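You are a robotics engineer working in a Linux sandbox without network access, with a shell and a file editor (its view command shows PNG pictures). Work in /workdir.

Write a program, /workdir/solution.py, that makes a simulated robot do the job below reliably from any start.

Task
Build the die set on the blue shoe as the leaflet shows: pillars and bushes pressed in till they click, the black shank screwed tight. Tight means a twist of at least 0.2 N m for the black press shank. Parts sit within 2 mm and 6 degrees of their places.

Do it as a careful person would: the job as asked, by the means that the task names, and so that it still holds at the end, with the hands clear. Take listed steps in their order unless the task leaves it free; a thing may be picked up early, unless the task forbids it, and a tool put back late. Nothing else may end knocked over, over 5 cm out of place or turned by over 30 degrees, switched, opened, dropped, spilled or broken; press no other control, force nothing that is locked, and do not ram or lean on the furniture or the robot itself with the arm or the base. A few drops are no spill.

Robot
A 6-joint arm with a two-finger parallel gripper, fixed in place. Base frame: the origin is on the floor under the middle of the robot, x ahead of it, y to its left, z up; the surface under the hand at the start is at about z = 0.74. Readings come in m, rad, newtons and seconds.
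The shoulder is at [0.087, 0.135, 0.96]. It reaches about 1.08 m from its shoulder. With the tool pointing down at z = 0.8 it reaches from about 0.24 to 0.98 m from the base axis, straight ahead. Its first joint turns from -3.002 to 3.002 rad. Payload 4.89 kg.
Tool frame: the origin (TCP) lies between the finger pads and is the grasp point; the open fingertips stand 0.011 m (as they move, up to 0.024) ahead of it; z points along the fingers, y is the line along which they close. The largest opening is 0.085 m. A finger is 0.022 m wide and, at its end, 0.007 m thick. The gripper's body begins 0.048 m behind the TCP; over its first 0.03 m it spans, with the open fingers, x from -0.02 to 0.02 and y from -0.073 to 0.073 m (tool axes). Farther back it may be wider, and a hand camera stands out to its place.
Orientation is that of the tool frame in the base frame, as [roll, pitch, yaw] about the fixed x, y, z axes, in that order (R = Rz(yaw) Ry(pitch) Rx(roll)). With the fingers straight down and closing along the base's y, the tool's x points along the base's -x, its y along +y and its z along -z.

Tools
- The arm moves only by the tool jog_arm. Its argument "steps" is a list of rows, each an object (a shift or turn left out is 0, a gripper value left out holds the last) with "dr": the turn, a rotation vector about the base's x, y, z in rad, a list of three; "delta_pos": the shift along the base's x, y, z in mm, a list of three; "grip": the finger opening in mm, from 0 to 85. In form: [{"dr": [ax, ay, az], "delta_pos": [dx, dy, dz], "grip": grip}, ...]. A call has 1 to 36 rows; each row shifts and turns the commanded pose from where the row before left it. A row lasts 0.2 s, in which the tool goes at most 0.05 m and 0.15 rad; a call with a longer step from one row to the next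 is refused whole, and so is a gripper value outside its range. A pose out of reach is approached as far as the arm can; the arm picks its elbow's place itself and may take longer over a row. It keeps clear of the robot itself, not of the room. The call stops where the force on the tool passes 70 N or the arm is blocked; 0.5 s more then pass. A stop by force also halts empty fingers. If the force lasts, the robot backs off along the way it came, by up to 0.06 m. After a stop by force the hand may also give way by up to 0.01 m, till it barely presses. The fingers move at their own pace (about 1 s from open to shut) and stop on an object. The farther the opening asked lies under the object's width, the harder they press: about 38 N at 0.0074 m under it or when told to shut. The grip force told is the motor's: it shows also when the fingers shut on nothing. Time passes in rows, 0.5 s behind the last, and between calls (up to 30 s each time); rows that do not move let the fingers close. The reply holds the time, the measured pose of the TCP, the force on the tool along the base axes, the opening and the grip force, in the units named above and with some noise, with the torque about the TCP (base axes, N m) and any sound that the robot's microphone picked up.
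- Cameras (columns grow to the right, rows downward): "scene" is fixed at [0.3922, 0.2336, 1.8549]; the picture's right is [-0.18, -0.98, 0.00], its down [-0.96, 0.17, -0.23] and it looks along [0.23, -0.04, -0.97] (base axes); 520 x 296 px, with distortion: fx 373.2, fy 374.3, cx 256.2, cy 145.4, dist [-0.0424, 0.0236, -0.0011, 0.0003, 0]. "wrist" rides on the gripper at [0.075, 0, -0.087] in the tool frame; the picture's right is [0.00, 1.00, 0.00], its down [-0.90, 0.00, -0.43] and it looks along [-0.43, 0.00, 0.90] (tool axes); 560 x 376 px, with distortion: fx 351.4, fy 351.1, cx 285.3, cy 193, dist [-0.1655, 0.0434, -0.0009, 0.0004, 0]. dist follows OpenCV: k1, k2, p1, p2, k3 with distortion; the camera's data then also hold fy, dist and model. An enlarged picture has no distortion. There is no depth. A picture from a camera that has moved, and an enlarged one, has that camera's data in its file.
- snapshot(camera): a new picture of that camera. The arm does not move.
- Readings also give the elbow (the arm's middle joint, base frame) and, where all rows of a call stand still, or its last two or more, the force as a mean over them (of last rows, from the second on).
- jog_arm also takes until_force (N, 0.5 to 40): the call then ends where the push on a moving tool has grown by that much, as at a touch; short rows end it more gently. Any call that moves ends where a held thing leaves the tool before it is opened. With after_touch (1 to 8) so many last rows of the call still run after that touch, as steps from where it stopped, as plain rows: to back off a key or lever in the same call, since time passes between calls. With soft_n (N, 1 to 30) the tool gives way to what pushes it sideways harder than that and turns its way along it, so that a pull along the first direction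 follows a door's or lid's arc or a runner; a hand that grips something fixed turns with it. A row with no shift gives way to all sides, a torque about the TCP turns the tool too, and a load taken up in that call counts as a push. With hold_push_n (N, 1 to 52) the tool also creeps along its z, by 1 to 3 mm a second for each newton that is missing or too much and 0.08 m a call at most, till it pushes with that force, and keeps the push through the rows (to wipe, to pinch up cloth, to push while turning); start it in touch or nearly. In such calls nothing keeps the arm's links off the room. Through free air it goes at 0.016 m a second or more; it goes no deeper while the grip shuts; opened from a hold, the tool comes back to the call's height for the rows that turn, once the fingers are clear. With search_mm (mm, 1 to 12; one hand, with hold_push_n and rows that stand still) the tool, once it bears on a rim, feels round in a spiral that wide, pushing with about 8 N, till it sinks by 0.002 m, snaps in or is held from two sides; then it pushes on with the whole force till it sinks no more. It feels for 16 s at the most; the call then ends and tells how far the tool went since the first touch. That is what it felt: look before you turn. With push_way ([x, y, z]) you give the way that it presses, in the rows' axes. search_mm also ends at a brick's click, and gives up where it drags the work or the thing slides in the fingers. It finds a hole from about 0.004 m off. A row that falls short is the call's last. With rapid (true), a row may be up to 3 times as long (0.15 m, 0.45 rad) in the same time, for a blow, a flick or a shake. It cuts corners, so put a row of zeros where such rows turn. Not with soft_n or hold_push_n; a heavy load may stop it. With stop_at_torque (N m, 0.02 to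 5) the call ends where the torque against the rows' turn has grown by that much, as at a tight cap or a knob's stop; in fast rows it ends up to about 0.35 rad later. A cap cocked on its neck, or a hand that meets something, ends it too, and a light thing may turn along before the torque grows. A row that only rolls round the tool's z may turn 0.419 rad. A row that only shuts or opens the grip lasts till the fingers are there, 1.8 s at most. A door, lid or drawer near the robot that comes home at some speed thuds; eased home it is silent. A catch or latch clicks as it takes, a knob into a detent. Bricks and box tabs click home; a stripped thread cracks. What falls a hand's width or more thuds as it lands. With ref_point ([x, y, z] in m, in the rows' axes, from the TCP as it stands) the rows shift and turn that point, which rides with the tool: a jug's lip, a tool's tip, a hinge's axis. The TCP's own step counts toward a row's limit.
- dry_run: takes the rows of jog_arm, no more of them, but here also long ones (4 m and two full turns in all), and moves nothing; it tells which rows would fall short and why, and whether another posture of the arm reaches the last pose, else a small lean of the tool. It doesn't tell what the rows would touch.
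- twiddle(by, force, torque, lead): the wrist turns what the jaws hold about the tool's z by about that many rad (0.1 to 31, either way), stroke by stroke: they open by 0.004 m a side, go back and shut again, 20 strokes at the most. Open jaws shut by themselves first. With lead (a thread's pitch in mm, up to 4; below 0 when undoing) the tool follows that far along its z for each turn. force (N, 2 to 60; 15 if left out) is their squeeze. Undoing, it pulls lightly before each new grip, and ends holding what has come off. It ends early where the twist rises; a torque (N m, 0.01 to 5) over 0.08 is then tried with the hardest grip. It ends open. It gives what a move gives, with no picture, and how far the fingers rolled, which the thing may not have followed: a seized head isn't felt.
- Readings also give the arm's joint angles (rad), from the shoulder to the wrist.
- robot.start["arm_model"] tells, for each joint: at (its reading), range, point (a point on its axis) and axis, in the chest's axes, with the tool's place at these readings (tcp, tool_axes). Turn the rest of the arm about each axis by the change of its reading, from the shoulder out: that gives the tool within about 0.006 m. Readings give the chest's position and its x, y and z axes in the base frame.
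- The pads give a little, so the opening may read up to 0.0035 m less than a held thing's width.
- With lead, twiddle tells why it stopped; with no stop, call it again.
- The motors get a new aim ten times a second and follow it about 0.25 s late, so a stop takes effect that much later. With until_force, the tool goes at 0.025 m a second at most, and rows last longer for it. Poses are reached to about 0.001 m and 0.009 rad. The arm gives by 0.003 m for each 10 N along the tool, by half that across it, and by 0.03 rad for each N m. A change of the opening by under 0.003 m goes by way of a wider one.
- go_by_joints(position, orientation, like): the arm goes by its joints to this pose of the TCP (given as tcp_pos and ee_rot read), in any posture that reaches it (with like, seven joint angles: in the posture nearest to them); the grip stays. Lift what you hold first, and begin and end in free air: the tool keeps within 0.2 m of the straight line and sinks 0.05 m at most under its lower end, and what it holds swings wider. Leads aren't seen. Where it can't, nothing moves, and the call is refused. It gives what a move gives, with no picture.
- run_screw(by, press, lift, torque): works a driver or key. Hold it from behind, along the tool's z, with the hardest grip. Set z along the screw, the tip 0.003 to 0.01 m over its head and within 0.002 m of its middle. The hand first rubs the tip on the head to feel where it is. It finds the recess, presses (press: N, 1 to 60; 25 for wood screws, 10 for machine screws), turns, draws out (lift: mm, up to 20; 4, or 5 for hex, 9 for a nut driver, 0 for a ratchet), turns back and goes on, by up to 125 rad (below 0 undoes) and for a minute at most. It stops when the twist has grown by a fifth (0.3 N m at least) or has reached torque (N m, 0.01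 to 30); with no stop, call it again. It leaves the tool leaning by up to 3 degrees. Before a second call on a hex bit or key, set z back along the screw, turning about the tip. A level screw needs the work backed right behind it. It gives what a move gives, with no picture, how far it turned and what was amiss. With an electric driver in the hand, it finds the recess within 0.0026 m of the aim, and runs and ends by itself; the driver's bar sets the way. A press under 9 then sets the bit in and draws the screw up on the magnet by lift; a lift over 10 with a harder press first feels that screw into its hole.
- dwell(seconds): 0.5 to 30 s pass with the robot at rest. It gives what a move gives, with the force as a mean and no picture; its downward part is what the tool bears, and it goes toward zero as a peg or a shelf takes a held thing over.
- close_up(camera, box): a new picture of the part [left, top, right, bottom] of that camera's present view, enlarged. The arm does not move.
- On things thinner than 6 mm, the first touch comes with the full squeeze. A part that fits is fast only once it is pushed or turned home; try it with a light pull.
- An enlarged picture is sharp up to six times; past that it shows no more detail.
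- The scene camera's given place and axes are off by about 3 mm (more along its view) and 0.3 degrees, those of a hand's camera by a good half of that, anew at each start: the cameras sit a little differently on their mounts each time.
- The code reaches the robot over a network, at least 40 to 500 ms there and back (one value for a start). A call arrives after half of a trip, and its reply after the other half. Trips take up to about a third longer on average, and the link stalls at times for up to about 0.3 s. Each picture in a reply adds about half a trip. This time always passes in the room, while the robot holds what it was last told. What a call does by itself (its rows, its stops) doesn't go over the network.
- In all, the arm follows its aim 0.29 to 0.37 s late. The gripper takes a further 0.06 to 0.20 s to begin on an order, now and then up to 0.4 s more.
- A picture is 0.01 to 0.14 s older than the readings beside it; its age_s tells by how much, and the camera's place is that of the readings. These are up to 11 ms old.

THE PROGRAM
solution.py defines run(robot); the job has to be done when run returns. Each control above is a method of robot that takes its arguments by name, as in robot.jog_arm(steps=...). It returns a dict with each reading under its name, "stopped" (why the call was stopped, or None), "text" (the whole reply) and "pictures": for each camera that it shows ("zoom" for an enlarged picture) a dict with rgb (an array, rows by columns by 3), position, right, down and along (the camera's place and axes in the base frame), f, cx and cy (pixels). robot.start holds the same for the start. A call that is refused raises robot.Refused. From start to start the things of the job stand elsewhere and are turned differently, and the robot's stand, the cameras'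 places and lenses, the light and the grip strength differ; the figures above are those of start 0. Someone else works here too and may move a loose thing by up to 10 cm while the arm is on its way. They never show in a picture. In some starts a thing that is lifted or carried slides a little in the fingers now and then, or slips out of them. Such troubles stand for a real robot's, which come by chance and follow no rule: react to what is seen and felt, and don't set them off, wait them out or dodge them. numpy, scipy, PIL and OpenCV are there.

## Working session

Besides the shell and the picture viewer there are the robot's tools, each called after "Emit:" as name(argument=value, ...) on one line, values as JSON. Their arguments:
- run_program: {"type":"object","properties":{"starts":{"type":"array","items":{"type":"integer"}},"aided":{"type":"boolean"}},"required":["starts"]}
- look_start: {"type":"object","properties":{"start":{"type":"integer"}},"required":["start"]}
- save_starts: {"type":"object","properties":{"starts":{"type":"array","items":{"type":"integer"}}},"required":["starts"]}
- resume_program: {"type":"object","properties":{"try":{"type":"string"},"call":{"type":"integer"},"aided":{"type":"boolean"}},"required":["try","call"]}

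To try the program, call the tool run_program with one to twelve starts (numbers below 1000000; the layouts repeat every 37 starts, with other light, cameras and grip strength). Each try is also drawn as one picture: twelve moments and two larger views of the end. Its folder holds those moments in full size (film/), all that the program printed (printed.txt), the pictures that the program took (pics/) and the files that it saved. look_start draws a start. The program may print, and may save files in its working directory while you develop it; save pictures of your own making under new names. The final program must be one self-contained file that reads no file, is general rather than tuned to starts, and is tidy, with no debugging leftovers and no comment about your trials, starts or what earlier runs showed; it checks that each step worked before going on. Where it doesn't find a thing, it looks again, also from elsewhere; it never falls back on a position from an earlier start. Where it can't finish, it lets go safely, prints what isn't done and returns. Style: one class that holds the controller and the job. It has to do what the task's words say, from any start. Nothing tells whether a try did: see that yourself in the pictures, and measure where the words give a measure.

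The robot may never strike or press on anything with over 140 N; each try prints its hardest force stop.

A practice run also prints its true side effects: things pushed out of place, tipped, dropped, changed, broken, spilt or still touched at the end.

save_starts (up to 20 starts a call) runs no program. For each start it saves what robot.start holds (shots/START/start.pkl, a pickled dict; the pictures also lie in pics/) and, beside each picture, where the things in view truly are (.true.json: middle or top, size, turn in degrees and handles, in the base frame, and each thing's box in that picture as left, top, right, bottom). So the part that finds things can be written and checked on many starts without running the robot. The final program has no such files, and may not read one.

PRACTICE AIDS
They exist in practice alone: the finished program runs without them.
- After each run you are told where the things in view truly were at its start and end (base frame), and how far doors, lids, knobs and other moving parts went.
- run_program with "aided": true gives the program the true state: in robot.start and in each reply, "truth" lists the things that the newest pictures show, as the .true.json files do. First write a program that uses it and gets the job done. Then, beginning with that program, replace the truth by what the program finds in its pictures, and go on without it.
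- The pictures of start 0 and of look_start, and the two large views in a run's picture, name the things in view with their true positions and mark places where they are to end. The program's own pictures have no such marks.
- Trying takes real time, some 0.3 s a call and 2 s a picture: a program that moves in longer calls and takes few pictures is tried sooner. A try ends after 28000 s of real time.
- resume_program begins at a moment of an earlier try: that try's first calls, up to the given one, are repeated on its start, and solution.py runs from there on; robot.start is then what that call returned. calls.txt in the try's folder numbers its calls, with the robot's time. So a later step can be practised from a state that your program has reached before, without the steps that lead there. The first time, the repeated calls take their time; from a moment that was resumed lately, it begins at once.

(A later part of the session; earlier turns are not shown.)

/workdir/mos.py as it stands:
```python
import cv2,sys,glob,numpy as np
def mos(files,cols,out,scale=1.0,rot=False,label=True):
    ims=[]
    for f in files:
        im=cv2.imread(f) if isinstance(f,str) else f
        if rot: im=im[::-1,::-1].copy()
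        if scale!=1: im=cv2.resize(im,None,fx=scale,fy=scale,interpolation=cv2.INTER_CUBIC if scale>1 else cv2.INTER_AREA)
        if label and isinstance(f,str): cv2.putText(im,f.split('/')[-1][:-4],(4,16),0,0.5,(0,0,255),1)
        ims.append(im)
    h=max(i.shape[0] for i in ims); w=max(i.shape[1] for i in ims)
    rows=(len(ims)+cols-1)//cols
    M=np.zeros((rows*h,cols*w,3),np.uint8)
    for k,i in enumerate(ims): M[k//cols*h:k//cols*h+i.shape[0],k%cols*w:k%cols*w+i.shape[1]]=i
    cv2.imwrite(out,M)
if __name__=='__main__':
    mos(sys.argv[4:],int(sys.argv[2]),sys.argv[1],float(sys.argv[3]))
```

```bash
cd /workdir; ./lg 042_start74 150 | head -60; ls runs/042_start74 runs/042_start74/pics | head -40; ./lg 042_start91 130 | grep -n -A45 -m1 "spring" | tail -5; ./ev 042 130
```

```text
  45.9 c5   other shoe [594.5 166.4 740. ] 0.46 
  95.5 c12   other shoe [594.2 166.8 740. ] 0.49 
 149.8 c19   other shoe [594.4 166.4 740. ] 0.46 
 197.3 c25   other shoe [594.2 166.9 740. ] 0.47 
 251.3 c32   other shoe [594.4 166.5 740. ] 0.48 
 300.8 c39   other shoe [594.2 166.9 740. ] 0.49 
runs/042_start74:
calls.txt
film
film.png
log.txt
pics
printed.txt
solution.py

runs/042_start74/pics:
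000_scene.json
000_scene.png
000_wrist.json
000_wrist.png
002_wrist.json
002_wrist.png
005_wrist.json
005_wrist.png
007_wrist.json
007_wrist.png
009_wrist.json
009_wrist.png
012_wrist.json
012_wrist.png
014_wrist.json
014_wrist.png
016_wrist.json
016_wrist.png
019_wrist.json
019_wrist.png
021_wrist.json
021_wrist.png
024_wrist.json
024_wrist.png
026_wrist.json
026_wrist.png
029_wrist.json
029_wrist.png
031_wrist.json
031_wrist.png
53- 208.8 c34 measure shoe [-0.1 -0.1 -0.   2.3] 0.69 d020
54- 210.4 c35 seated dowel [ 0.  -0.1  0.4  0.   0.3  0.5] 0.69 d021
55- 214.0 c36 measure dowel [ 0.3  0.1 -0.   0. ] 0.63 d022
56- 223.4 c37 gripped [880.  233.  797.8] [ 0.3 -0.1 -0. ] [0.01, 0.0, 0.01] open 10.2 40.50 
57- 223.4 c37 measure dowel [-0.5 -0.4 -0.   0. ] 0.56 d023
== runs/042_start18
 140.9 c29 SLID pillar [-0.7 -1.4 -1.8] 0.57 0.81 d010
 182.6 c30 SLID pillar [-0.5 -1.3 -6.4] 0.54 0.72 d015
 307.4 c39 hindered [573.4 218.7 801.9] [-0.2  0.9  0.1] [-0.01, 0.0, 0.02] open 0.0 13.60 stopped in row 11: the held thing left 
 307.4 c39 SETBACK the die has slipped out of the fingers 
 313.3 c42 examine die [573.4 218.7] rest 0.69 [550.1 236.  747. ] 0.00 d028 d029
 482.9 c49 grasp stripper 100.00 None None 
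 502.2 c50 dragged [882.6 237.6 776.6] [ 3.6  4.  14.1] [0.11, -0.01, -0.02] open 22.5 1.90 
 508.3 c53 examine stripper [884.9 239.6] rest 0.69 [890.5 237.5 746. ] 0.00 d043 d044
 756.0 c66 SLID bush [-0.3 -0.5 38.5] 0.15 0.65 d068
 800.9 c68 SLID top [0.  6.  2.8] 0.17 0.67 d073
1181.5 c79 twist 1.26 [ 4.  3. -3.  1.  6.  2.  2.  0.  1.  3.  0.  2. 12. 14. 19. 25. 22. 26.
1227.4 c79 twist 0.56 [12. 20. 15. 23. 24. 25. 25. 28. 33. 36. 26. 33. 33. 32. 35. 31. 32. 32.
1241.8 c79 twist 0.06 [36. 42. 47. 47.] [-0.2 -0.3  0.2] 0 
== runs/042_start74
== runs/042_start77
  67.4 c28 MISSING ['dowel', 'shank'] 
  95.1 c31 examine dowel [ 848.  -108.1] rest 0.29 [853.1 -96.  745. ] 90.00 
  95.1 c33 examine dowel [ 848.  -108.1] lean 0.28 [ 856.3 -100.1  753.9] 42.98 
 105.7 c35 examine dowel [907.1 175.3] rest 0.61 [907.4 176.6 772. ] 0.00 d007 d008
 123.0 c47 examine shank [ 848.  -108.1] rest 0.62 [ 847.3 -106.   758.8] 104.50 d009 d010
 592.7 c79 expect bush 0.01 471 d060
 592.7 c79 SETBACK the bush has been moved 
 598.7 c80 SETBACK the bush is not where it was seen 
 604.2 c81 examine bush [975.8 -98.7] rest 0.02 [992.7 -85.9 753.5] 78.00 
 604.2 c88 examine bush [975.8 -98.7] lean -0.01 [990.5 -82.7 758.6] 49.51 
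 894.8 c105 grasp shank 11.85 [   7.2   13.8 1600. ] 39.00 
 914.5 c107 set down [822.4  13.7 765.6] [-0.3 -0.3 -1.7] [0.04, -0.04, -0.02] open 24.9 43.50 stopped in row 7: TOUCH 
 940.5 c110 set down [831.9   0.1 742.5] [-0.8  0.3  0.7] [0.0, -0.01, 0.03] open 24.8 44.60 stopped in row 6: TOUCH 
 973.1 c120 set down [844.3  -0.5 740.4] [-0.2  0.5 -1.9] [-0.02, 0.0, -0.01] open 24.9 44.20 stopped in row 8: TOUCH 
1135.2 c123 HEARD heard: pop 
1135.2 c123 twist 1.25 [  5.   0.   2.   6.   3.   3.   3.   6.   5.   4.   4.   6.   3.   4.
1146.0 c123 twist 0.08 [86. 84.] [ 2.7 -2.3  0.4] 1 
== runs/042_start79
  72.2 c27 MISSING ['shank'] 
 103.4 c38 examine shank [ 696.6 -201.7] rest 0.62 [ 696.4 -201.3  784.6] 0.00 d007 d008
 218.2 c48 SLID dowel [-1.5  4.   6.3] 0.22 0.54 d020
 274.4 c53 SLID dowel [-0.1  1.2  8.9] 0.15 0.62 d026
 301.6 c53 searched [672.  -41.8 760.9] [-1.7  1.2  7.5] [0.11, -0.06, -0.02] open 10.1 23.80 the tool went since the first touch:
 301.6 c53 SETBACK the dowel stopped 11 mm above its seat 
 347.7 c56 SETBACK the dowel does not sit in its place 
 366.6 c58 examine dowel [673.  -40.2] rest 0.41 [655.4 -44.9 767. ] 90.00 d038 d039
 366.6 c62 examine dowel [673.  -40.2] lean 0.38 [656.  -45.1 763.4] 95.58 d040 d041
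 411.1 c69 MISSING ['dowel'] 
 426.4 c72 examine dowel [655.8 -47.9] rest 0.36 [655.8 -44.2 767. ] 90.00 d042 d043
 426.4 c77 examine dowel [655.8 -47.9] lean 0.33 [655.3 -44.2 767.1] 83.46 d044 d045
 436.9 c78 examine dowel [673.  -40.2] rest 0.44 [655.8 -45.  767. ] 90.00 d046 d047
 436.9 c82 examine dowel [673.  -40.2] lean 0.41 [655.9 -45.1 764.4] 84.42 d048 d049
 436.9 c90 grasp dowel 11.24 [    7.9    21.8 -1100. ] 24.00 
 480.1 c96 set down [574.5  39.7 739.6] [-0.7  0.   0.9] [-0.03, 0.04, -0.01] open 9.3 23.90 stopped in row 7: TOUCH 
 542.5 c99 SLID die [0.2 6.6 3.7] 0.07 0.72 d059
 628.7 c104 SLID insert [ 0.2 -2.   0. ] 0.07 0.65 d068
 831.2 c115 set down [ 833.9 -119.9  740.5] [ 0.2 -0.1 -1.9] [0.01, -0.01, 0.0] open 24.9 23.30 stopped in row 7: TOUCH 
1124.7 c128 rocked [660.1 -61.3 861.8] [-2.7  0.9  6.2] [0.03, 0.08, 0.0] open 3.1 1.10 
1127.9 c128 rocked [660.9 -60.7 861.8] [-0.3  1.6  3.2] [0.05, 0.04, 0.02] open 2.9 0.80 
1130.3 c128 rocked [661.4 -61.2 862.2] [1.3 1.1 1.8] [0.02, -0.03, -0.02] open 2.6 0.10 
1133.0 c128 rocked [660.4 -61.9 862. ] [ 0.3 -1.4  2.8] [-0.02, -0.03, 0.02] open 1.8 0.10 
1148.4 c128 rocked [659.7 -60.8 856.8] [-0.8  1.   0.7] [0.01, 0.03, 0.0] open 2.6 0.00 
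1311.0 c131 twist 1.24 [ 5.  5.  4.  1.  2.  2.  2.  3.  2.  1.  3. -3.  1.  1.  5.  4. 15. 24.] [-3.   2.3 -3.6] 0 
1350.4 c131 twist 0.60 [23. 27. 23. 25. 30. 26. 31. 32. 10.  6.  5. 10. 13. 14. 24. 25. 21. 28.
== runs/042_start82
 315.9 c43 hindered [ 812.9 -172.1  822.7] [-0.6 -2.  -3.9] [0.22, 0.01, 0.02] open 0.0 32.20 heard: thud stopped in row 8: the he
 315.9 c43 SETBACK the insert has slipped out of the fingers 
 321.1 c44 examine insert [ 812.9 -172.1] rest 0.06 [ 805.5 -185.7  748. ] 90.00 
 321.1 c47 examine insert [ 812.9 -172.1] lean 0.12 [ 806.8 -189.2  748.9] 79.11 
 838.0 c78 hindered [758.7  72.6 897.8] [-0.2  0.1 -0.3] [-0.04, 0.01, -0.04] open 0.0 32.60 stopped in row 7: the held thing left
 838.0 c78 SETBACK the shank has slipped out of the fingers 
 845.7 c86 examine shank [758.7  72.8] rest 0.13 [758.4  57.5 848.8] 104.50 
 845.7 c155 examine shank [758.7  72.8] lean 0.12 [759.1  57.9 852. ] 121.03 
1078.5 c164 twist 1.26 [ 4.  2.  4.  4.  2.  3.  0.  3.  4.  8.  6.  9.  6.  3.  7.  8.  8. 73.] [-0.1 -0.5  0.8] 0 
1088.9 c164 twist 0.09 [54. 59.] [ 0.1 -0.1  0.6] 0 
== runs/042_start86
 377.4 c44 set down [ 699.1 -459.6  739.9] [ 0.6 -0.3  1. ] [-0.01, -0.05, -0.01] open 16.2 22.40 stopped in row 8: TOUCH 
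 790.3 c65 grasp punch 1.53 [  7.   24.1 500. ] 27.00 
1009.0 c71 twist 1.26 [ 4.  4.  5.  3. -1. -1. -2.  5.  3.  2.  5.  9.  4.  7.  7.  5.  9. 23.] [-0.3  0.6 -0.9] 0 
1026.6 c71 twist 0.18 [32. 32. 30. 35. 37. 44. 50. 55.] [0.4 0.4 0.3] 0 
== runs/042_start87
  66.7 c27 MISSING ['spring', 'shank'] 
  96.1 c31 examine spring [905.8 442.5] rest 0.40 [906.3 443.2 764. ] 0.00 d007 d008
  96.1 c35 examine spring [905.8 442.5] lean 0.57 [906.  441.9 765.8] 0.55 d009 d010
 120.2 c50 examine shank [ 587.7 -328.8] rest 0.68 [ 587.7 -328.3  784.6] 0.00 d011 d012
 304.9 c65 SLID die [ -0.4 -10.8 276.3] 0.00 0.46 d033
 304.9 c65 SETBACK the die stopped 11 mm above its seat 
 315.9 c66 SLID die [   0.6   10.6 -215.5] 0.07 0.67 d035
 594.8 c82 set down [ 517.8 -459.5  740.5] [ 0.6 -0.1 -2.9] [0.04, -0.04, 0.0] open 24.6 42.90 stopped in row 7: TOUCH 
1031.4 c97 twist 1.21 [ 0.  4.  0.  4.  1.  3.  1.  1.  5.  4.  8.  4. 14. 16. 22. 22. 26. 22.
1053.1 c97 twist 0.34 [11. 15. 24. 14. 27. 22. 25. 30. 35. 39. 43. 46. 49.] [ 0.1 -0.5  0.1] 0 
== runs/042_start89
 394.6 c44 searched [646.7 -31.6 769.9] [-1.3  1.1  7.7] [0.02, 0.01, -0.01] open 16.1 41.60 the tool went since the first touch: 
 523.3 c52 SLID spring [  1.5  -5.7 -73.4] 0.43 0.59 d049
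 634.9 c57 grasp bush 2.19 [  7.   23.6 600. ] 43.00 
1084.6 c71 twist 1.24 [ 5.  7.  2.  1.  3.  5.  5.  0.  2.  3.  2.  1.  5. 20. 23. 24. 26. 27.
1108.4 c71 twist 0.29 [14. 18. 23. 24. 29. 28. 35. 34. 41. 38. 45. 41.] [ 1.3 -0.4  0. ] 0 
== runs/042_start91
 174.7 c33 SLID dowel [-1.3  6.7 14.7] 0.26 0.67 d017
 203.3 c34 searched [751.2   8.3 747.7] [-2.4 -2.1  8. ] [-0.04, 0.02, -0.03] open 9.8 40.40 the tool went since the first touch: 
 354.0 c45 hindered [711.5 -51.3 861.5] [0.4 0.8 0.5] [-0.13, 0.02, 0.03] open 0.0 29.60 stopped in row 10: the held thing left th
 354.0 c45 SETBACK the insert has slipped out of the fingers 
 359.2 c47 examine insert [711.5 -51.3] rest 0.08 [691.7 -49.7 770. ] 90.00 
 359.2 c49 examine insert [711.5 -51.3] lean 0.05 [702.7 -40.5 760. ] 83.95 
 547.2 c66 hindered [750.9 237.1 889.1] [-0.3 -1.4  0.5] [0.11, 0.04, -0.03] open 0.0 23.90 heard: thud stopped in row 11: the hel
 547.2 c66 SETBACK the spring has slipped out of the fingers 
 551.0 c67 examine spring [751.7 238.1] rest 0.01 [773.2 246.7 755.9] 90.00 
 551.0 c71 examine spring [751.7 238.1] lean -0.02 [774.4 255.6 764. ] 69.12 
 597.2 c78 MISSING ['spring'] 
 612.6 c81 examine spring [751.7 238.1] rest 0.01 [767.4 227.9 755.9] 90.00 
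 612.6 c84 examine spring [751.7 238.1] lean -0.02 [775.1 215.7 764.4] 66.59 
 621.6 c85 examine spring [751.7 203.1] rest 0.02 [753.6 188.7 755.9] 90.00 
 621.6 c88 examine spring [751.7 203.1] lean -0.02 [752.  181.  764.6] 67.85 
 629.4 c89 examine spring [716.7 238.1] rest 0.02 [715.2 221.2 755.9] 90.00 
 629.4 c93 examine spring [716.7 238.1] lean -0.02 [714.9 216.3 764.4] 72.02 
 671.4 c99 MISSING ['spring'] 
 685.2 c102 examine spring [751.7 238.1] rest 0.01 [753.1 215.2 755.9] 90.00 
 685.2 c105 examine spring [751.7 238.1] lean -0.03 [772.9 215.4 763.5] 69.47 
 693.4 c106 examine spring [751.7 203.1] rest 0.02 [755.1 183.7 755.9] 90.00 
 693.4 c110 examine spring [751.7 203.1] lean -0.02 [728.  179.3 762.2] 71.70 
 702.3 c111 examine spring [716.7 238.1] rest 0.02 [715.4 221.3 755.9] 90.00 
 702.3 c115 examine spring [716.7 238.1] lean -0.01 [707.4 215.9 763.9] 68.13 
 711.0 c116 examine spring [751.7 273.1] rest 0.02 [754.5 253.5 755.9] 90.00 
 711.0 c120 examine spring [751.7 273.1] lean -0.03 [774.5 250.6 762.4] 75.50 
 719.8 c121 examine spring [786.7 238.1] rest 0.04 [808.2 260.  755.9] 90.00 
 719.8 c125 examine spring [786.7 238.1] lean -0.02 [763.8 217.6 764.7] 67.56 
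 728.2 c126 examine spring [716.7 203.1] rest 0.03 [714.  183.5 755.9] 90.00 
 728.2 c129 examine spring [716.7 203.1] lean -0.01 [738.9 179.7 766.2] 60.07 
 776.7 c136 MISSING ['spring'] 
 791.7 c140 examine spring [751.7 238.1] rest 0.01 [765.5 225.4 755.9] 90.00 
 791.7 c144 examine spring [751.7 238.1] lean -0.03 [774.5 215.4 763.7] 68.20 
 800.3 c145 examine spring [751.7 203.1] rest 0.02 [745.1 178.9 755.9] 90.00 
 800.3 c148 examine spring [751.7 203.1] lean -0.02 [750.  181.2 764.1] 68.40 
 808.5 c149 examine spring [716.7 238.1] rest 0.02 [714.7 223.4 755.9] 90.00 
 808.5 c153 examine spring [716.7 238.1] lean -0.01 [707.5 214.9 762.9] 66.18 
 817.2 c154 examine spring [751.7 273.1] rest 0.02 [754.5 252.9 755.9] 90.00 
 817.2 c157 examine spring [751.7 273.1] lean -0.03 [774.6 250.  764. ] 65.99 
 825.4 c158 examine spring [786.7 238.1] rest 0.05 [809.6 258.8 755.9] 90.00 
 825.4 c162 examine spring [786.7 238.1] lean -0.02 [806.6 215.7 759. ] 75.56 
 834.0 c163 examine spring [716.7 203.1] rest 0.03 [714.1 184.3 755.9] 90.00 
 834.0 c166 examine spring [716.7 203.1] lean -0.02 [738.8 179.4 766.7] 63.38 
 842.4 c167 examine spring [716.7 273.1] rest 0.02 [714.6 256.2 755.9] 90.00 
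 842.4 c171 examine spring [716.7 273.1] lean -0.02 [714.5 250.9 761.7] 71.61 
 851.8 c172 examine spring [786.7 203.1] rest 0.03 [793.7 186.8 755.9] 90.00 
 851.8 c176 examine spring [786.7 203.1] lean -0.02 [762.6 182.3 765.2] 69.10 
 860.6 c177 examine spring [786.7 273.1] rest 0.05 [810.6 267.7 755.9] 90.00 
 860.6 c181 examine spring [786.7 273.1] lean 0.02 [810.8 292.2 758.2] 77.76 
 909.1 c188 MISSING ['spring'] 
 924.4 c191 examine spring [376.  364.6] rest 0.11 [395.6 365.8 755.9] 90.00 
 924.4 c195 examine spring [376.  364.6] lean 0.09 [392.5 373.3 768.2] 62.52 
 938.5 c196 examine spring [ 773.8 -586.3] rest 0.15 [ 791.8 -569.9  755.9] 90.00 
 938.5 c200 examine spring [ 773.8 -586.3] lean 0.14 [ 790.4 -583.3  757.4] 91.58 
 949.5 c201 examine spring [ 578.5 -154.5] rest 0.14 [ 576.1 -151.9  755.9] 90.00 
 949.5 c207 examine spring [ 578.5 -154.5] lean 0.14 [ 579.1 -152.3  755. ] 96.98 
 999.6 c213 MISSING ['spring'] 
1012.0 c217 examine spring [ 706.8 -122.6] rest 0.10 [ 696.7 -116.8  755.9] 90.00 
1012.0 c223 examine spring [ 706.8 -122.6] lean 0.11 [ 706.7 -121.9  759.5] 78.16 
1024.7 c224 examine spring [ 583.6 -172.5] rest 0.08 [ 573.8 -166.1  755.9] 90.00 
1024.7 c230 examine spring [ 583.6 -172.5] lean 0.15 [ 573.1 -164.1  753.6] 83.63 
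1043.5 c232 examine spring [728.   68.6] rest 0.05 [720.5  50.1 791.9] 90.00 
1043.5 c242 examine spring [728.   68.6] lean 0.07 [732.6  49.6 812.4] 66.55 
1064.2 c243 examine spring [ 768.3 -583. ] rest 0.16 [ 784.5 -582.5  755.9] 90.00 
1064.2 c246 examine spring [ 768.3 -583. ] lean 0.15 [ 790.6 -584.8  755.3] 90.27 
1074.5 c247 examine spring [ 799.3 -152.9] rest 0.10 [ 797.3 -153.3  783.9] 90.00 
1074.5 c252 examine spring [ 799.3 -152.9] lean 0.13 [ 805.4 -156.6  787.1] 76.80 
1085.6 c253 examine spring [690.3  51.1] rest 0.18 [697.2  31.  777.9] 90.00 
1085.6 c263 examine spring [690.3  51.1] lean 0.18 [702.9  38.7 782.8] 76.06 
1132.2 c269 MISSING ['spring'] 
1146.1 c271 examine spring [386.8 362. ] rest 0.14 [406.7 369.9 755.9] 90.00 
1146.1 c274 examine spring [386.8 362. ] lean 0.11 [406.8 369.8 755.8] 78.51 
1155.1 c275 examine spring [404.  150.5] rest 0.09 [406.2 167.  755.9] 90.00 
1155.1 c279 examine spring [404.  150.5] lean 0.14 [404.1 168.4 763.8] 81.76 
1165.8 c280 examine spring [ 707.2 -125. ] rest 0.11 [ 706.4 -122.7  755.9] 90.00 
1165.8 c286 examine spring [ 707.2 -125. ] lean 0.06 [ 705.4 -122.5  757.8] 87.29 
1177.9 c287 examine spring [725.8  67.8] rest 0.11 [716.3  45.8 791.9] 90.00 
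1177.9 c299 examine spring [725.8  67.8] lean 0.06 [722.9  63.9 793.3] 81.98 
1195.7 c300 examine spring [ 573.6 -165. ] rest 0.12 [ 576.6 -155.6  755.9] 90.00 
1195.7 c305 examine spring [ 573.6 -165. ] lean 0.21 [ 585.4 -171.8  759.1] 76.48 
1207.7 c307 examine spring [693.5  19.2] rest 0.22 [691.3  22.3 791.9] 90.00 
1207.7 c317 examine spring [693.5  19.2] lean 0.14 [698.2  36.3 802. ] 80.36 
1225.1 c318 examine spring [826.9 361.2] rest 0.10 [839.8 346.8 783.9] 90.00 
1225.1 c323 examine spring [826.9 361.2] lean 0.10 [829.2 373.5 766.7] 29.67 
1239.6 c324 examine spring [752.5 435.2] rest 0.32 [753.9 464.4 764. ] 0.00 d054 d055
1239.6 c328 examine spring [752.5 435.2] lean 0.24 [754.2 461.9 763.9] 10.89 
1254.1 c329 examine spring [ 819.1 -151.7] rest 0.15 [ 802.4 -134.9  783.9] 90.00 
1254.1 c334 examine spring [ 819.1 -151.7] lean 0.17 [ 830.1 -137.7  783.5] 75.98 
== runs/042_start92
 369.3 c45 grasp stripper 100.00 None None 
 386.9 c46 dragged [884.  231.3 777.6] [ 1.1  1.3 15.4] [0.1, 0.03, 0.02] open 20.5 1.50 
 391.7 c49 examine stripper [885.  240.4] rest 0.72 [887.3 242.7 746. ] 0.00 d037 d038
 410.6 c50 SLID stripper [ 0.1  2.3 -2.8] 0.22 0.62 d042
 439.1 c52 SLID spring [ -1.4  17.2 -28.2] 0.19 0.62 d046
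 463.1 c53 searched [781.3 -17.6 769.6] [-0.4  0.4  0.8] [0.01, 0.09, 0.01] open 31.4 33.30 the tool went since the first touch: [
 596.6 c63 SLID bush [-2.3  3.1 19.3] 0.29 0.74 d062
 950.3 c75 twist 1.26 [ 1.  7.  5.  3.  1.  5.  4.  1.  3.  3.  2.  5. 13. 19. 18. 18. 18. 25.
 973.0 c75 twist 0.33 [10. 16. 21. 25. 27. 29. 34. 33. 33. 37. 41. 43. 44.] [ 3.5 -0.8  0.1] 0 
```

```bash
cd /workdir; mkdir -p v; python3 mos.py v/a.png 3 1 runs/042_start74/pics/000_scene.png runs/042_start74/pics/000_wrist.png runs/042_start74/pics/00[2579]_wrist.png runs/042_start74/pics/01[2469]_wrist.png runs/042_start74/pics/02[14]_wrist.png; cd runs/042_start91; python3 ../../mos.py ../../v/b.png 2 0.8 map1.png map2.png map3.png map4.png; ls; grep -n lead log.txt | head -30
```

```text
calls.txt
d001.jpg
d002.jpg
d003.jpg
d004.jpg
d005.jpg
d006.jpg
d007.jpg
d008.jpg
d009.jpg
d010.jpg
d011.jpg
d012.jpg
d013.jpg
d014.jpg
d015.jpg
d016.jpg
d017.jpg
d018.jpg
d019.jpg
d020.jpg
d021.jpg
d022.jpg
d023.jpg
d024.jpg
d025.jpg
d026.jpg
d027.jpg
d028.jpg
d029.jpg
d030.jpg
d031.jpg
d032.jpg
d033.jpg
d034.jpg
d035.jpg
d036.jpg
d037.jpg
d038.jpg
d039.jpg
d040.jpg
d041.jpg
d042.jpg
d043.jpg
d044.jpg
d045.jpg
d046.jpg
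d047.jpg
d048.jpg
d049.jpg
d050.jpg
d051.jpg
d052.jpg
d053.jpg
d054.jpg
d055.jpg
film
film.png
log.txt
map1.png
map2.png
map3.png
map4.png
map5.png
map6.png
map7.png
map8.png
pics
printed.txt
solution.py
133: 597.2 c80   lead [751.7 238.1] 0.30 
134: 597.2 c80   lead [751.7 203.1] 0.27 
135: 597.2 c80   lead [716.7 238.1] 0.26 
136: 597.2 c80   lead [751.7 273.1] 0.26 
137: 597.2 c80   lead [786.7 238.1] 0.26 
145: 671.4 c101   lead [751.7 238.1] 0.30 
146: 671.4 c101   lead [751.7 203.1] 0.27 
147: 671.4 c101   lead [716.7 238.1] 0.26 
148: 671.4 c101   lead [751.7 273.1] 0.26 
149: 671.4 c101   lead [786.7 238.1] 0.26 
163: 776.7 c139   lead [751.7 238.1] 0.30 
164: 776.7 c139   lead [751.7 203.1] 0.27 
165: 776.7 c139   lead [716.7 238.1] 0.26 
166: 776.7 c139   lead [751.7 273.1] 0.26 
167: 776.7 c139   lead [786.7 238.1] 0.26 
189: 909.1 c190   lead [376.  364.6] 0.56 
190: 909.1 c190   lead [ 773.8 -586.3] 0.43 
191: 909.1 c190   lead [ 578.5 -154.5] 0.36 
192: 909.1 c190   lead [ 521.4 -547.5] 0.35 
193: 909.1 c190   lead [ 707.  -124.6] 0.34 
201: 999.6 c215   lead [ 706.8 -122.6] 0.38 
202: 999.6 c215   lead [ 583.6 -172.5] 0.37 
203: 999.6 c215   lead [728.   68.6] 0.34 
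204: 999.6 c215   lead [ 768.3 -583. ] 0.29 
205: 999.6 c215   lead [ 799.3 -152.9] 0.25 
219:1132.2 c270   lead [386.8 362. ] 0.38 
220:1132.2 c270   lead [404.  150.5] 0.37 
221:1132.2 c270   lead [ 707.2 -125. ] 0.36 
222:1132.2 c270   lead [725.8  67.8] 0.29 
223:1132.2 c270   lead [ 573.6 -165. ] 0.28 
```

View /workdir/v/a.png

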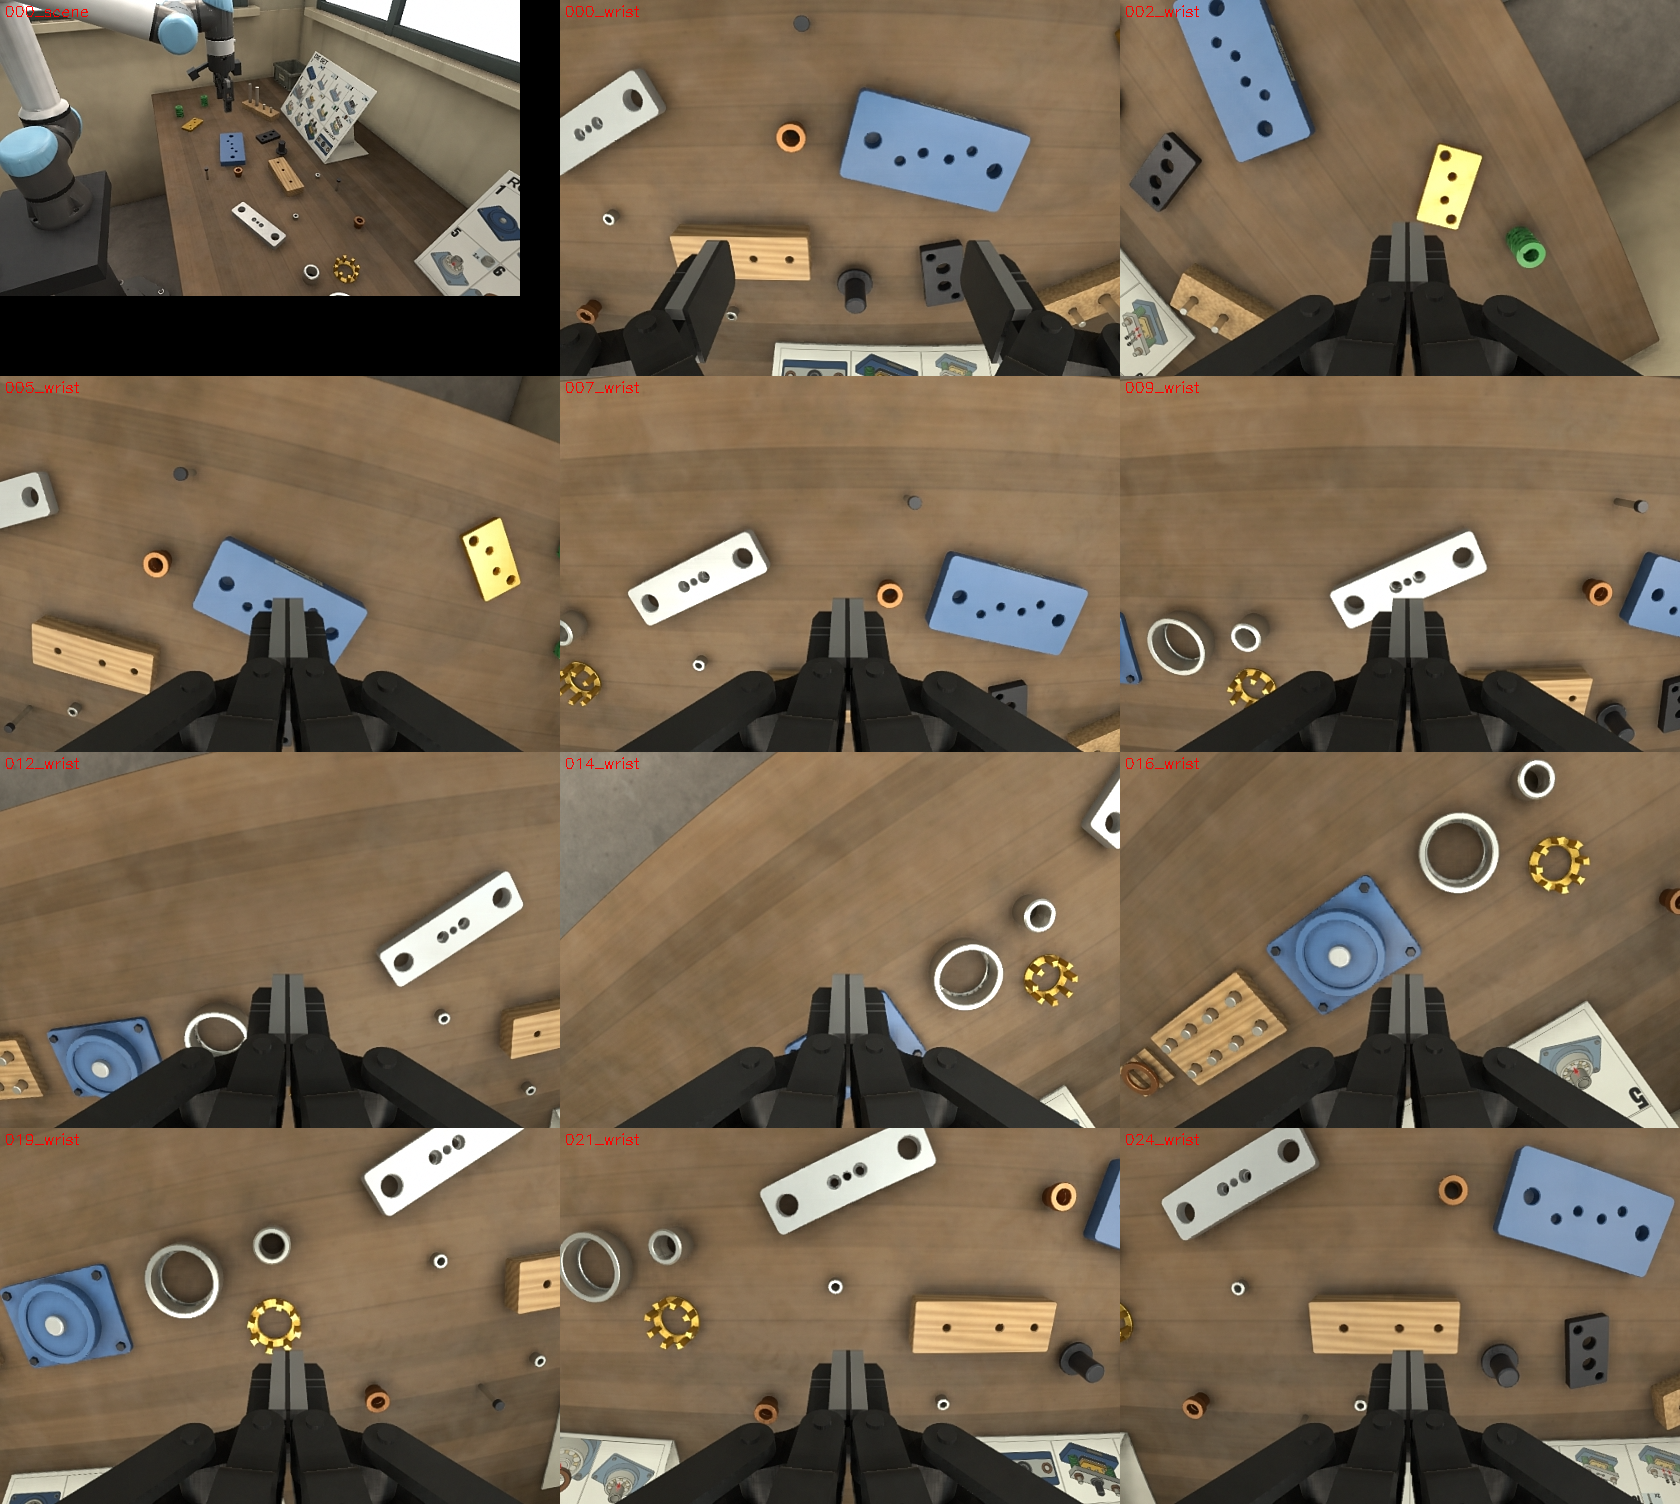

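View /workdir/v/b.png

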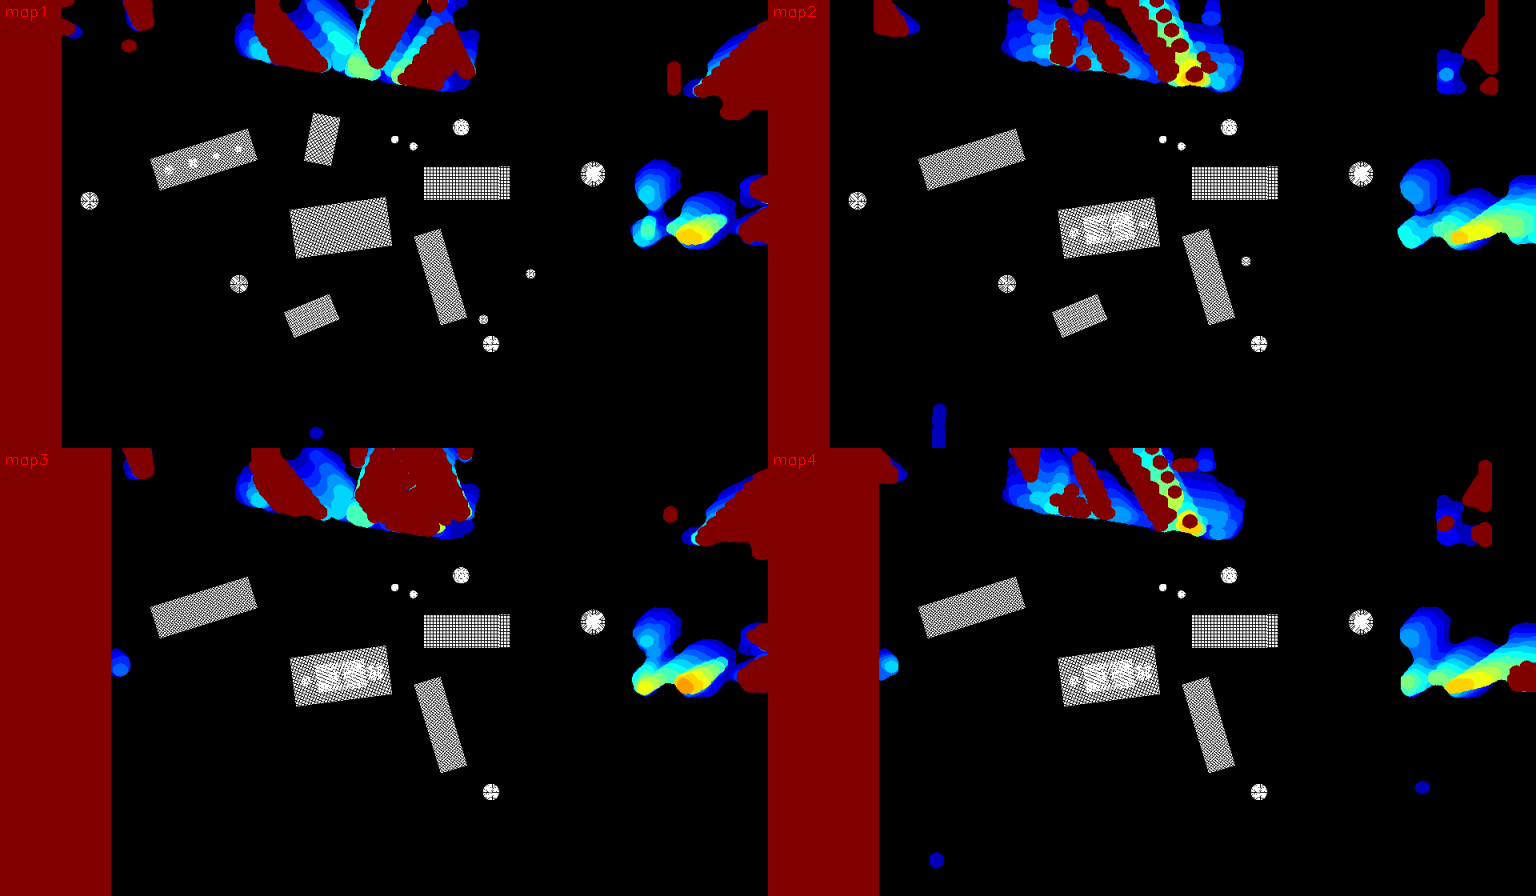

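```bash
cd /workdir; cat src/c_geom.py | sed -n 95,374p; ls *.py
```

```text
def skin(pieces, spacing):
    """Points on the surfaces of solids."""
    found = []
    for a, b, z0, z1 in pieces:
        halves = np.array([a, b or a, (z1 - z0) / 2])
        grid = np.array(list(product(*[np.linspace(-1, 1, 2 * int(np.ceil(half / spacing)) + 1) for half in halves])))
        grid = grid[np.abs(grid).max(1) == 1]
        if b is None:
            grid[:, :2] = unit(grid[:, :2]) * np.abs(grid[:, :2]).max(1, keepdims=True)
        found.append(grid * halves + UP * (z0 + z1) / 2)
    return np.vstack(found)


@cache
def skin_of(kind):
    return skin(solids(kind), 9 * MM)


def rests(kind):
    """The rotations in which a shape can rest on a level surface, the upright one first."""
    if kind in PLATES:
        return [np.eye(3)] + [OVER, turn((0, np.pi / 2, 0)), turn((np.pi / 2, 0, 0))] * (kind in STEPS)
    volumes, middles = np.array([(a * a * (z1 - z0), (z0 + z1) / 2) for a, _, z0, z1 in solids(kind)]).T
    radius, z = np.array(SHAPES[kind]['outline']).T * MM
    tilts = np.radians(np.arange(0, 180.1, 0.5))
    balance = np.average(middles, weights=volumes)
    heights = (np.outer(np.sin(tilts), radius) - np.outer(np.cos(tilts), z - balance)).max(1)
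    stable = (heights <= minimum_filter1d(heights, 9)) & ((tilts < 1.6) | (kind not in REVERSIBLE))
    return [turn((0, tilt, 0)) for tilt in tilts[stable]]


def leanings(kind, step):
    """Rotations, about a step apart, in which a shape may lean on something."""
    if kind not in PLATES:
        return [turn((0, tilt, 0)) for tilt in np.arange(step, np.pi / 2 if kind in REVERSIBLE else np.pi, step)]
    return [turn((*tilt, 0)) @ rest for tilt in product(1.5 * step * np.arange(-4, 5), repeat=2)
            if 0 < np.hypot(*tilt) < 0.025 / reach_of(kind) for rest in rests(kind)[:2]]


def oddness(kind, frame):
    """How much better an overturned plate has to match than an upright one."""
    return 0.04 * (kind in PLATES and frame[2, 2] < 0.5)


def headings(kind, rotation, step):
    """The turns about the vertical, about a step apart, that make a shape in this rotation look different."""
    alike = abs(rotation[2, 2]) > 0.5 if kind in PLATES else kind in REVERSIBLE and abs(rotation[2, 2]) < 0.01
    span = np.pi if alike else 2 * np.pi
    swing = 1.0 if kind in PLATES else np.hypot(*rotation[:2, 2])
    return np.linspace(0, span, int(span * swing / step) + 1, endpoint=False)


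def distance_to(bodies, points):
    """Signed distance of each point from the nearest of the bodies, given as (frame, solids)."""
    nearest = np.full(points.shape[:-1], 1.0)
    for frame, pieces in bodies:
        x, y, z = np.moveaxis((points - frame[:3, 3]) @ frame[:3, :3], -1, 0)
        for a, b, z0, z1 in pieces:
            gaps = [np.hypot(x, y) - a] if b is None else [np.abs(x) - a, np.abs(y) - b]
            gaps = np.array(gaps + [np.maximum(z0 - z, z - z1)])
            nearest = np.minimum(nearest, np.linalg.norm(np.maximum(gaps, 0), axis=0) + np.minimum(gaps.max(0), 0))
    return nearest


def hidden(bodies, points, eye, grow):
    """Which of the points the bodies, widened by grow, hide from the eye."""
    result = np.zeros(len(points), bool)
    for frame, pieces in bodies:
        start = (points - frame[:3, 3]) @ frame[:3, :3]
        way = (eye - points) @ frame[:3, :3] + 1e-12
        for a, b, z0, z1 in pieces:
            if z1 - z0 <= -2 * grow:
                continue
            slabs = [(2, z0 - grow, z1 + grow)]
            enter, leave = np.zeros(len(points)), np.ones(len(points))
            if b is None:
                square = (way[:, :2] ** 2).sum(1)
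                middle = -(start[:, :2] * way[:, :2]).sum(1) / square
                half = middle ** 2 - ((start[:, :2] ** 2).sum(1) - (a + grow) ** 2) / square
                half = np.sqrt(np.maximum(half, 0))
                enter, leave = np.maximum(enter, middle - half), np.minimum(leave, middle + half)
            else:
                slabs += [(0, -a - grow, a + grow), (1, -b - grow, b + grow)]
            for axis, low, high in slabs:
                ends = (np.array([[low], [high]]) - start[:, axis]) / way[:, axis]
                enter, leave = np.maximum(enter, ends.min(0)), np.minimum(leave, ends.max(0))
            result |= leave > enter
    return result


def ring(x, y, z, radius, spacing):
    """Points, tangents and outward normals of a level circle."""
    angles = np.linspace(0, 2 * np.pi, max(12, int(2 * np.pi * radius / spacing)), endpoint=False)
    outward = np.c_[np.cos(angles), np.sin(angles), 0 * angles]
    return (x, y, z) + radius * outward, np.cross(UP, outward), outward


def border(half_length, half_width, z, corner, spacing):
    """Points, tangents and outward normals along the straight sides of a level rectangle."""
    points, normals = [], []
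    for axis, across, along in ((0, half_length, half_width), (1, half_width, half_length)):
        for side in (-1, 1):
            steps = np.linspace(corner - along, along - corner, max(3, int(2 * (along - corner) / spacing)))
            normal = np.eye(3)[axis] * side
            points.append(normal * across + np.outer(steps, np.eye(3)[1 - axis]) + UP * z)
            normals.append(np.tile(normal, (len(steps), 1)))
    normals = np.vstack(normals)
    return np.vstack(points), np.cross(UP, normals), normals


def edges(kind, eye, spacing, fine):
    """Points and tangents of the edges that a shape shows to an eye in its own frame.

    Only a fine model tells the two edges of a chamfer apart.
    """
    shape, height, found = SHAPES[kind], height_of(kind), []

    def add(points, tangents, *normals):
        facing = np.max([(unit(eye - points) * normal).sum(1) for normal in normals], axis=0) > 0.03
        found.append((points[facing], tangents[facing]))

    if kind in PLATES:
        half_length, half_width, _, _ = solids(kind)[0]
        for z, face in ((height, UP), (0.0, -UP)):
            points, tangents, outward = border(half_length, half_width, z, shape['corner'] * MM, 2 * spacing)
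            add(points, tangents, outward, face)
        holes = np.array(shape['holes']).reshape(-1, 4) * MM
    else:
        corners = np.array(((0, 0), *shape['outline'], (0, shape['outline'][-1][1]))) * MM
        for before, (radius, z), after in zip(corners, corners[1:], corners[2:]):
            sides = np.array([(radius, z) - before, after - (radius, z)])
            if not fine and np.linalg.norm(sides, axis=1).min() < 1.6 * MM and abs(sides[:, 0]).min() > 0:
                continue
            points, tangents, outward = ring(0, 0, z, radius, spacing)
            add(points, tangents, *[outward * dz - UP * dr for dr, dz in unit(sides)])
            if sides[1, 0] == 0 and np.hypot(*eye[:2]) > 1.3 * radius:
                levels = np.arange(z + spacing / 2, after[1], spacing)
                for sign in (-1, 1):
                    angle = np.arctan2(eye[1], eye[0]) + sign * np.arccos(radius / np.hypot(*eye[:2]))
                    line = radius * np.array([np.cos(angle), np.sin(angle), 0]) + np.outer(levels, UP)
                    found.append((line, np.tile(UP, (len(line), 1))))
        holes = np.array([(0, 0, *shape['bore'])] if 'bore' in shape else []).reshape(-1, 4) * MM
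    points, tangents = (np.vstack(column) for column in zip(*found))
    shown = ~hidden([(np.eye(4), solids(kind))], points, eye, -0.4 * MM)
    found = [(points[shown], tangents[shown])]
    for x, y, radius, chamfer in holes:
        for z, face in ((height, UP), (0.0, -UP)):
            add(*ring(x, y, z, radius + (chamfer if fine else chamfer / 2), spacing)[:2], face)
            if fine and chamfer:
                points, tangents, outward = ring(x, y, z - face[2] * chamfer, radius, spacing)
                add(points, tangents, np.where(((eye - points) @ face > 0)[:, None], unit(face - outward), 0))
    return tuple(np.vstack(column) for column in zip(*found))


def thin_edges(image, blur):
    """Strength (0 to 1) and normal angle of the colour edges of an image, one pixel wide."""
    smooth = cv2.GaussianBlur(image, (0, 0), blur)
    gx, gy = (cv2.Sobel(smooth, cv2.CV_32F, *order, scale=1 / 8) for order in ((1, 0), (0, 1)))
    xx, yy, xy = (gx * gx).mean(2), (gy * gy).mean(2), (gx * gy).mean(2)
    size = np.sqrt((xx + yy + np.hypot(xx - yy, 2 * xy)) / 2)
    angle = np.arctan2(2 * xy, xx - yy) / 2
    v, u = np.indices(size.shape, dtype=np.float32)
    ahead, behind = (cv2.remap(size, u + sign * np.cos(angle), v + sign * np.sin(angle), cv2.INTER_LINEAR)
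                     for sign in (1, -1))
    return np.where((size > ahead) & (size >= behind), edge_strength(size), 0).astype(np.float32), angle


def edge_strength(slope):
    return slope ** 2 / (slope ** 2 + 0.025 ** 2)


def edge_channels(strength, angle, slack):
    """For each of eight normal directions, how well an edge within slack pixels fits it."""
    channels = []
    for k in range(8):
        layer = strength * np.clip((np.cos(2 * angle - k * np.pi / 4) - 0.55) / 0.35, 0, 1).astype(np.float32)
        spread = layer
        for radius in range(1, int(2 * slack) + 1):
            disc = cv2.getStructuringElement(cv2.MORPH_ELLIPSE, (2 * radius + 1,) * 2)
            spread = np.maximum(spread, cv2.dilate(layer, disc) * np.float32(np.exp(-0.5 * (radius / slack) ** 2)))
        channels.append(spread)
    return (np.array(channels) * 255).astype(np.uint8)


def channel_of(normals):
    return np.round(np.arctan2(normals[:, 1], normals[:, 0]) / (np.pi / 8)).astype(int) % 8


def best_first(rated):
    """Tuples that begin with a rating, from the highest rating down."""
    return sorted(rated, key=lambda entry: -entry[0])


def cheapest(options, surcharge):
    """Of (cost, option) pairs, the option whose cost plus surcharge is least, and that sum."""
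    best, least = None, BLOCKED
    for cost, option in sorted(options, key=lambda pair: pair[0]):
        if cost >= least - 0.05:
            break
        total = cost + surcharge(option)
        if total < least:
            best, least = option, total
    return best, least


def tool_rotation(yaw, lean=0.0):
    """Fingers down and leaning towards the heading yaw, with the camera on the side they lean from."""
    return turn(UP * yaw) @ turn((0, -lean, 0)) @ OVER


def tilt_of(tool):
    return np.arccos(np.clip(-tool[2, 2], -1, 1))


def fingertip(opening):
    """How far the fingertips stand ahead of the tool's origin."""
    return np.interp(opening / MM, (0, 16, 30, 50, 70, 85), (23.9, 24.2, 23.5, 20.8, 16.2, 11)) * MM


def lowest_tip(tool, opening):
    return tool[2, 3] + tool[2, 2] * fingertip(opening) - abs(tool[2, 0]) * 11 * MM


def hand_bodies(tool, opening):
    """The hand as boxes and cylinders: ten of the fingers, then its body, its camera and the wrist."""
    tip, half, boxes = fingertip(opening) / MM, opening / MM / 2, []
    for side in (-1, 1):
        boxes += [(0, side * (half + 3.5), 11, 3.5, tip - 38, tip), (0, side * (half + 10), 8, 3.5, tip - 38, tip - 6),
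                  (0, side * (half + 8), 19.5, 8, -60, tip - 38), (0, side * (half + 22), 14, 10, -70, tip - 42),
                  (0, side * 48, 14, 20, -100, -58)]
    boxes += [(0, 0, 20, 30, -110, -48), (80, 0, 16, 14, -124, -90), (52, 0, 16, 6, -135, -108),
              (-42, 0, 13, 16, -126, -88)]
    bodies = [(tool @ pose((x * MM, y * MM, 0)), [tuple(np.array(box) * MM)]) for x, y, *box in boxes]
    return bodies + [(tool, [(39 * MM, None, -200 * MM, -105 * MM), (50 * MM, None, -300 * MM, -190 * MM)])]


@cache
def hand_points(opening_mm):
    """Points on the hand in the tool's frame, densest on the fingertips, and a margin for each."""
    points, margins = [], []
    for index, (frame, pieces) in enumerate(hand_bodies(np.eye(4), opening_mm * MM)):
        spacing, margin = (6, 0) if index in (0, 1, 5, 6) else (12, 2) if index < 14 else (25, 5)
        points.append(apply(frame, skin(pieces, spacing * MM)))
        margins += [margin * MM] * len(points[-1])
    return np.vstack(points), np.array(margins)


@cache
def grip_zone(kind):
    """The stretch of a turned part's axis along which it is as wide as the fingers take it."""
    return np.percentile([solid[2:] for solid in solids(kind) if abs(2 * solid[0] - STEPS[kind].width) < MM], (0, 100))


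def in_fingers(kind, x, z, pitch):
    """The frame, in the tool's, of a part whose holding point lies at x, z between the pads."""
    return pose((x, 0, z), tool_rotation(0, pitch).T) @ pose(-UP * STEPS[kind].hold)


def holds(kind, pitch, up=None):
    """Ways, with costs, to have a part between the pads at a pitch. For a part that doesn't stand, up is the
    vertical in the tool's x and z. A leaning fingertip takes the part near its lower corner, which has to stay high.
    """
    step, axis = STEPS[kind], -np.array([np.sin(pitch), np.cos(pitch)])
    corner = np.array([np.clip(-15 * (axis if up is None else up)[0], -7, 7) * MM, fingertip(step.width)])
    if kind in PLATES:
        # Upside down, a plate is held as near to its top as otherwise to its foot.
        side = np.sign(np.cos(pitch))
        corner[0] *= side
        sunk = corner - axis * (side * (11 * MM - abs(corner[0])) * abs(axis[0])
                                + (side < 0) * (height_of(kind) - 2 * step.hold))
        found = [(0.05 * abs(shift), sunk + shift * MM * axis[::-1] * (-1, 1)) for shift in (0, -12, 12, -24, 24)]
    elif up is None:
        found = [(0.25 * abs(x) + 0.4 * rise, corner + (x * MM, 0) - rise * MM * axis)
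                 for x, rise in product((0, -5, 5), (0, 5.5))
                 if abs(corner[0] + x * MM) < 8 * MM and step.hold + rise * MM < grip_zone(kind)[1] - 3 * MM]
    else:
        found = [(0.2 * (10 - depth) + 3 * abs(share - 0.5),
                  corner + depth * MM * up + (step.hold - np.interp(share, (0, 1), grip_zone(kind))) * axis)
                 for depth, share in product((10, 7, 4.5, 3, 1.5, 0.5), (0.5, 0.25, 0.75))]
    return [(cost, np.r_[place, pitch]) for cost, place in found]
dev.py
ed.py
exp1.py
lib0.py
mos.py
off.py
solution.py
t1.py
t10.py
t2.py
t3.py
t4.py
t5.py
t6.py
t7.py
t8.py
t9.py
vis.py
```

```bash
cd /workdir; python3 mos.py v/a.png 3 1 runs/042_start91/d05[45].jpg runs/042_start87/d03[2345].jpg runs/042_start79/d0{38,39,46}.jpg; ./lg 042_start87 160 | sed -n '/ 2[89][0-9]\.[0-9] c/,/ 33[0-9]\.[0-9] c/p' | head -30
```

```text
 286.1 c63 gripped [814.3 211.8 763.6] [0.1 0.1 0.1] [0.09, -0.04, 0.03] open 49.6 42.50 
 286.1 c64 measure die [ 0.3 -0.1  0.   1.2] 0.65 d031
 286.1 c64 ref [ 0.3 -0.3  0.8] 0.65 0.66 hold [-0.6 20.7  3.3] 
 291.8 c64 measure shoe [-0.4 -0.1 -0.  -5.9] 0.80 d032
 299.7 c64 slot die [696.9   6.6 762. ] short 0.00 
 299.7 c64 above [696.7   6.3 797.3] [ 0.5  0.2 -4.1] [0.01, -0.02, -0.03] open 49.6 42.70 
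 304.9 c64 pushed [697.    7.3 761.8] [2.1 1.7 4. ] [0.03, 0.05, -0.02] open 49.6 42.30 
 304.9 c65 SLID die [ -0.4 -10.8 276.3] 0.00 0.46 d033
 304.9 c65 SETBACK the die stopped 11 mm above its seat 
 310.9 c65 measure shoe [0.4 0.2 0.  4.1] 0.47 d034
 315.9 c66 SLID die [   0.6   10.6 -215.5] 0.07 0.67 d035
 321.4 c66 slot die [696.9   6.6 762. ] short 0.00 
 321.4 c66 above [697.    6.6 797.1] [ 0.2 -0.2 -4.1] [0.0, -0.04, 0.01] open 49.6 42.80 
 326.6 c66 pushed [697.4   6.7 761.9] [-1.6  0.9  3.9] [-0.06, 0.05, -0.07] open 49.6 43.40 
 326.6 c66 hold die [0. 0. 0.] 0.00 0.00 d036
 332.6 c66 seated die [ 0.  -0.2 -0.2  3.8  0.3  0.4] 0.76 d037
```

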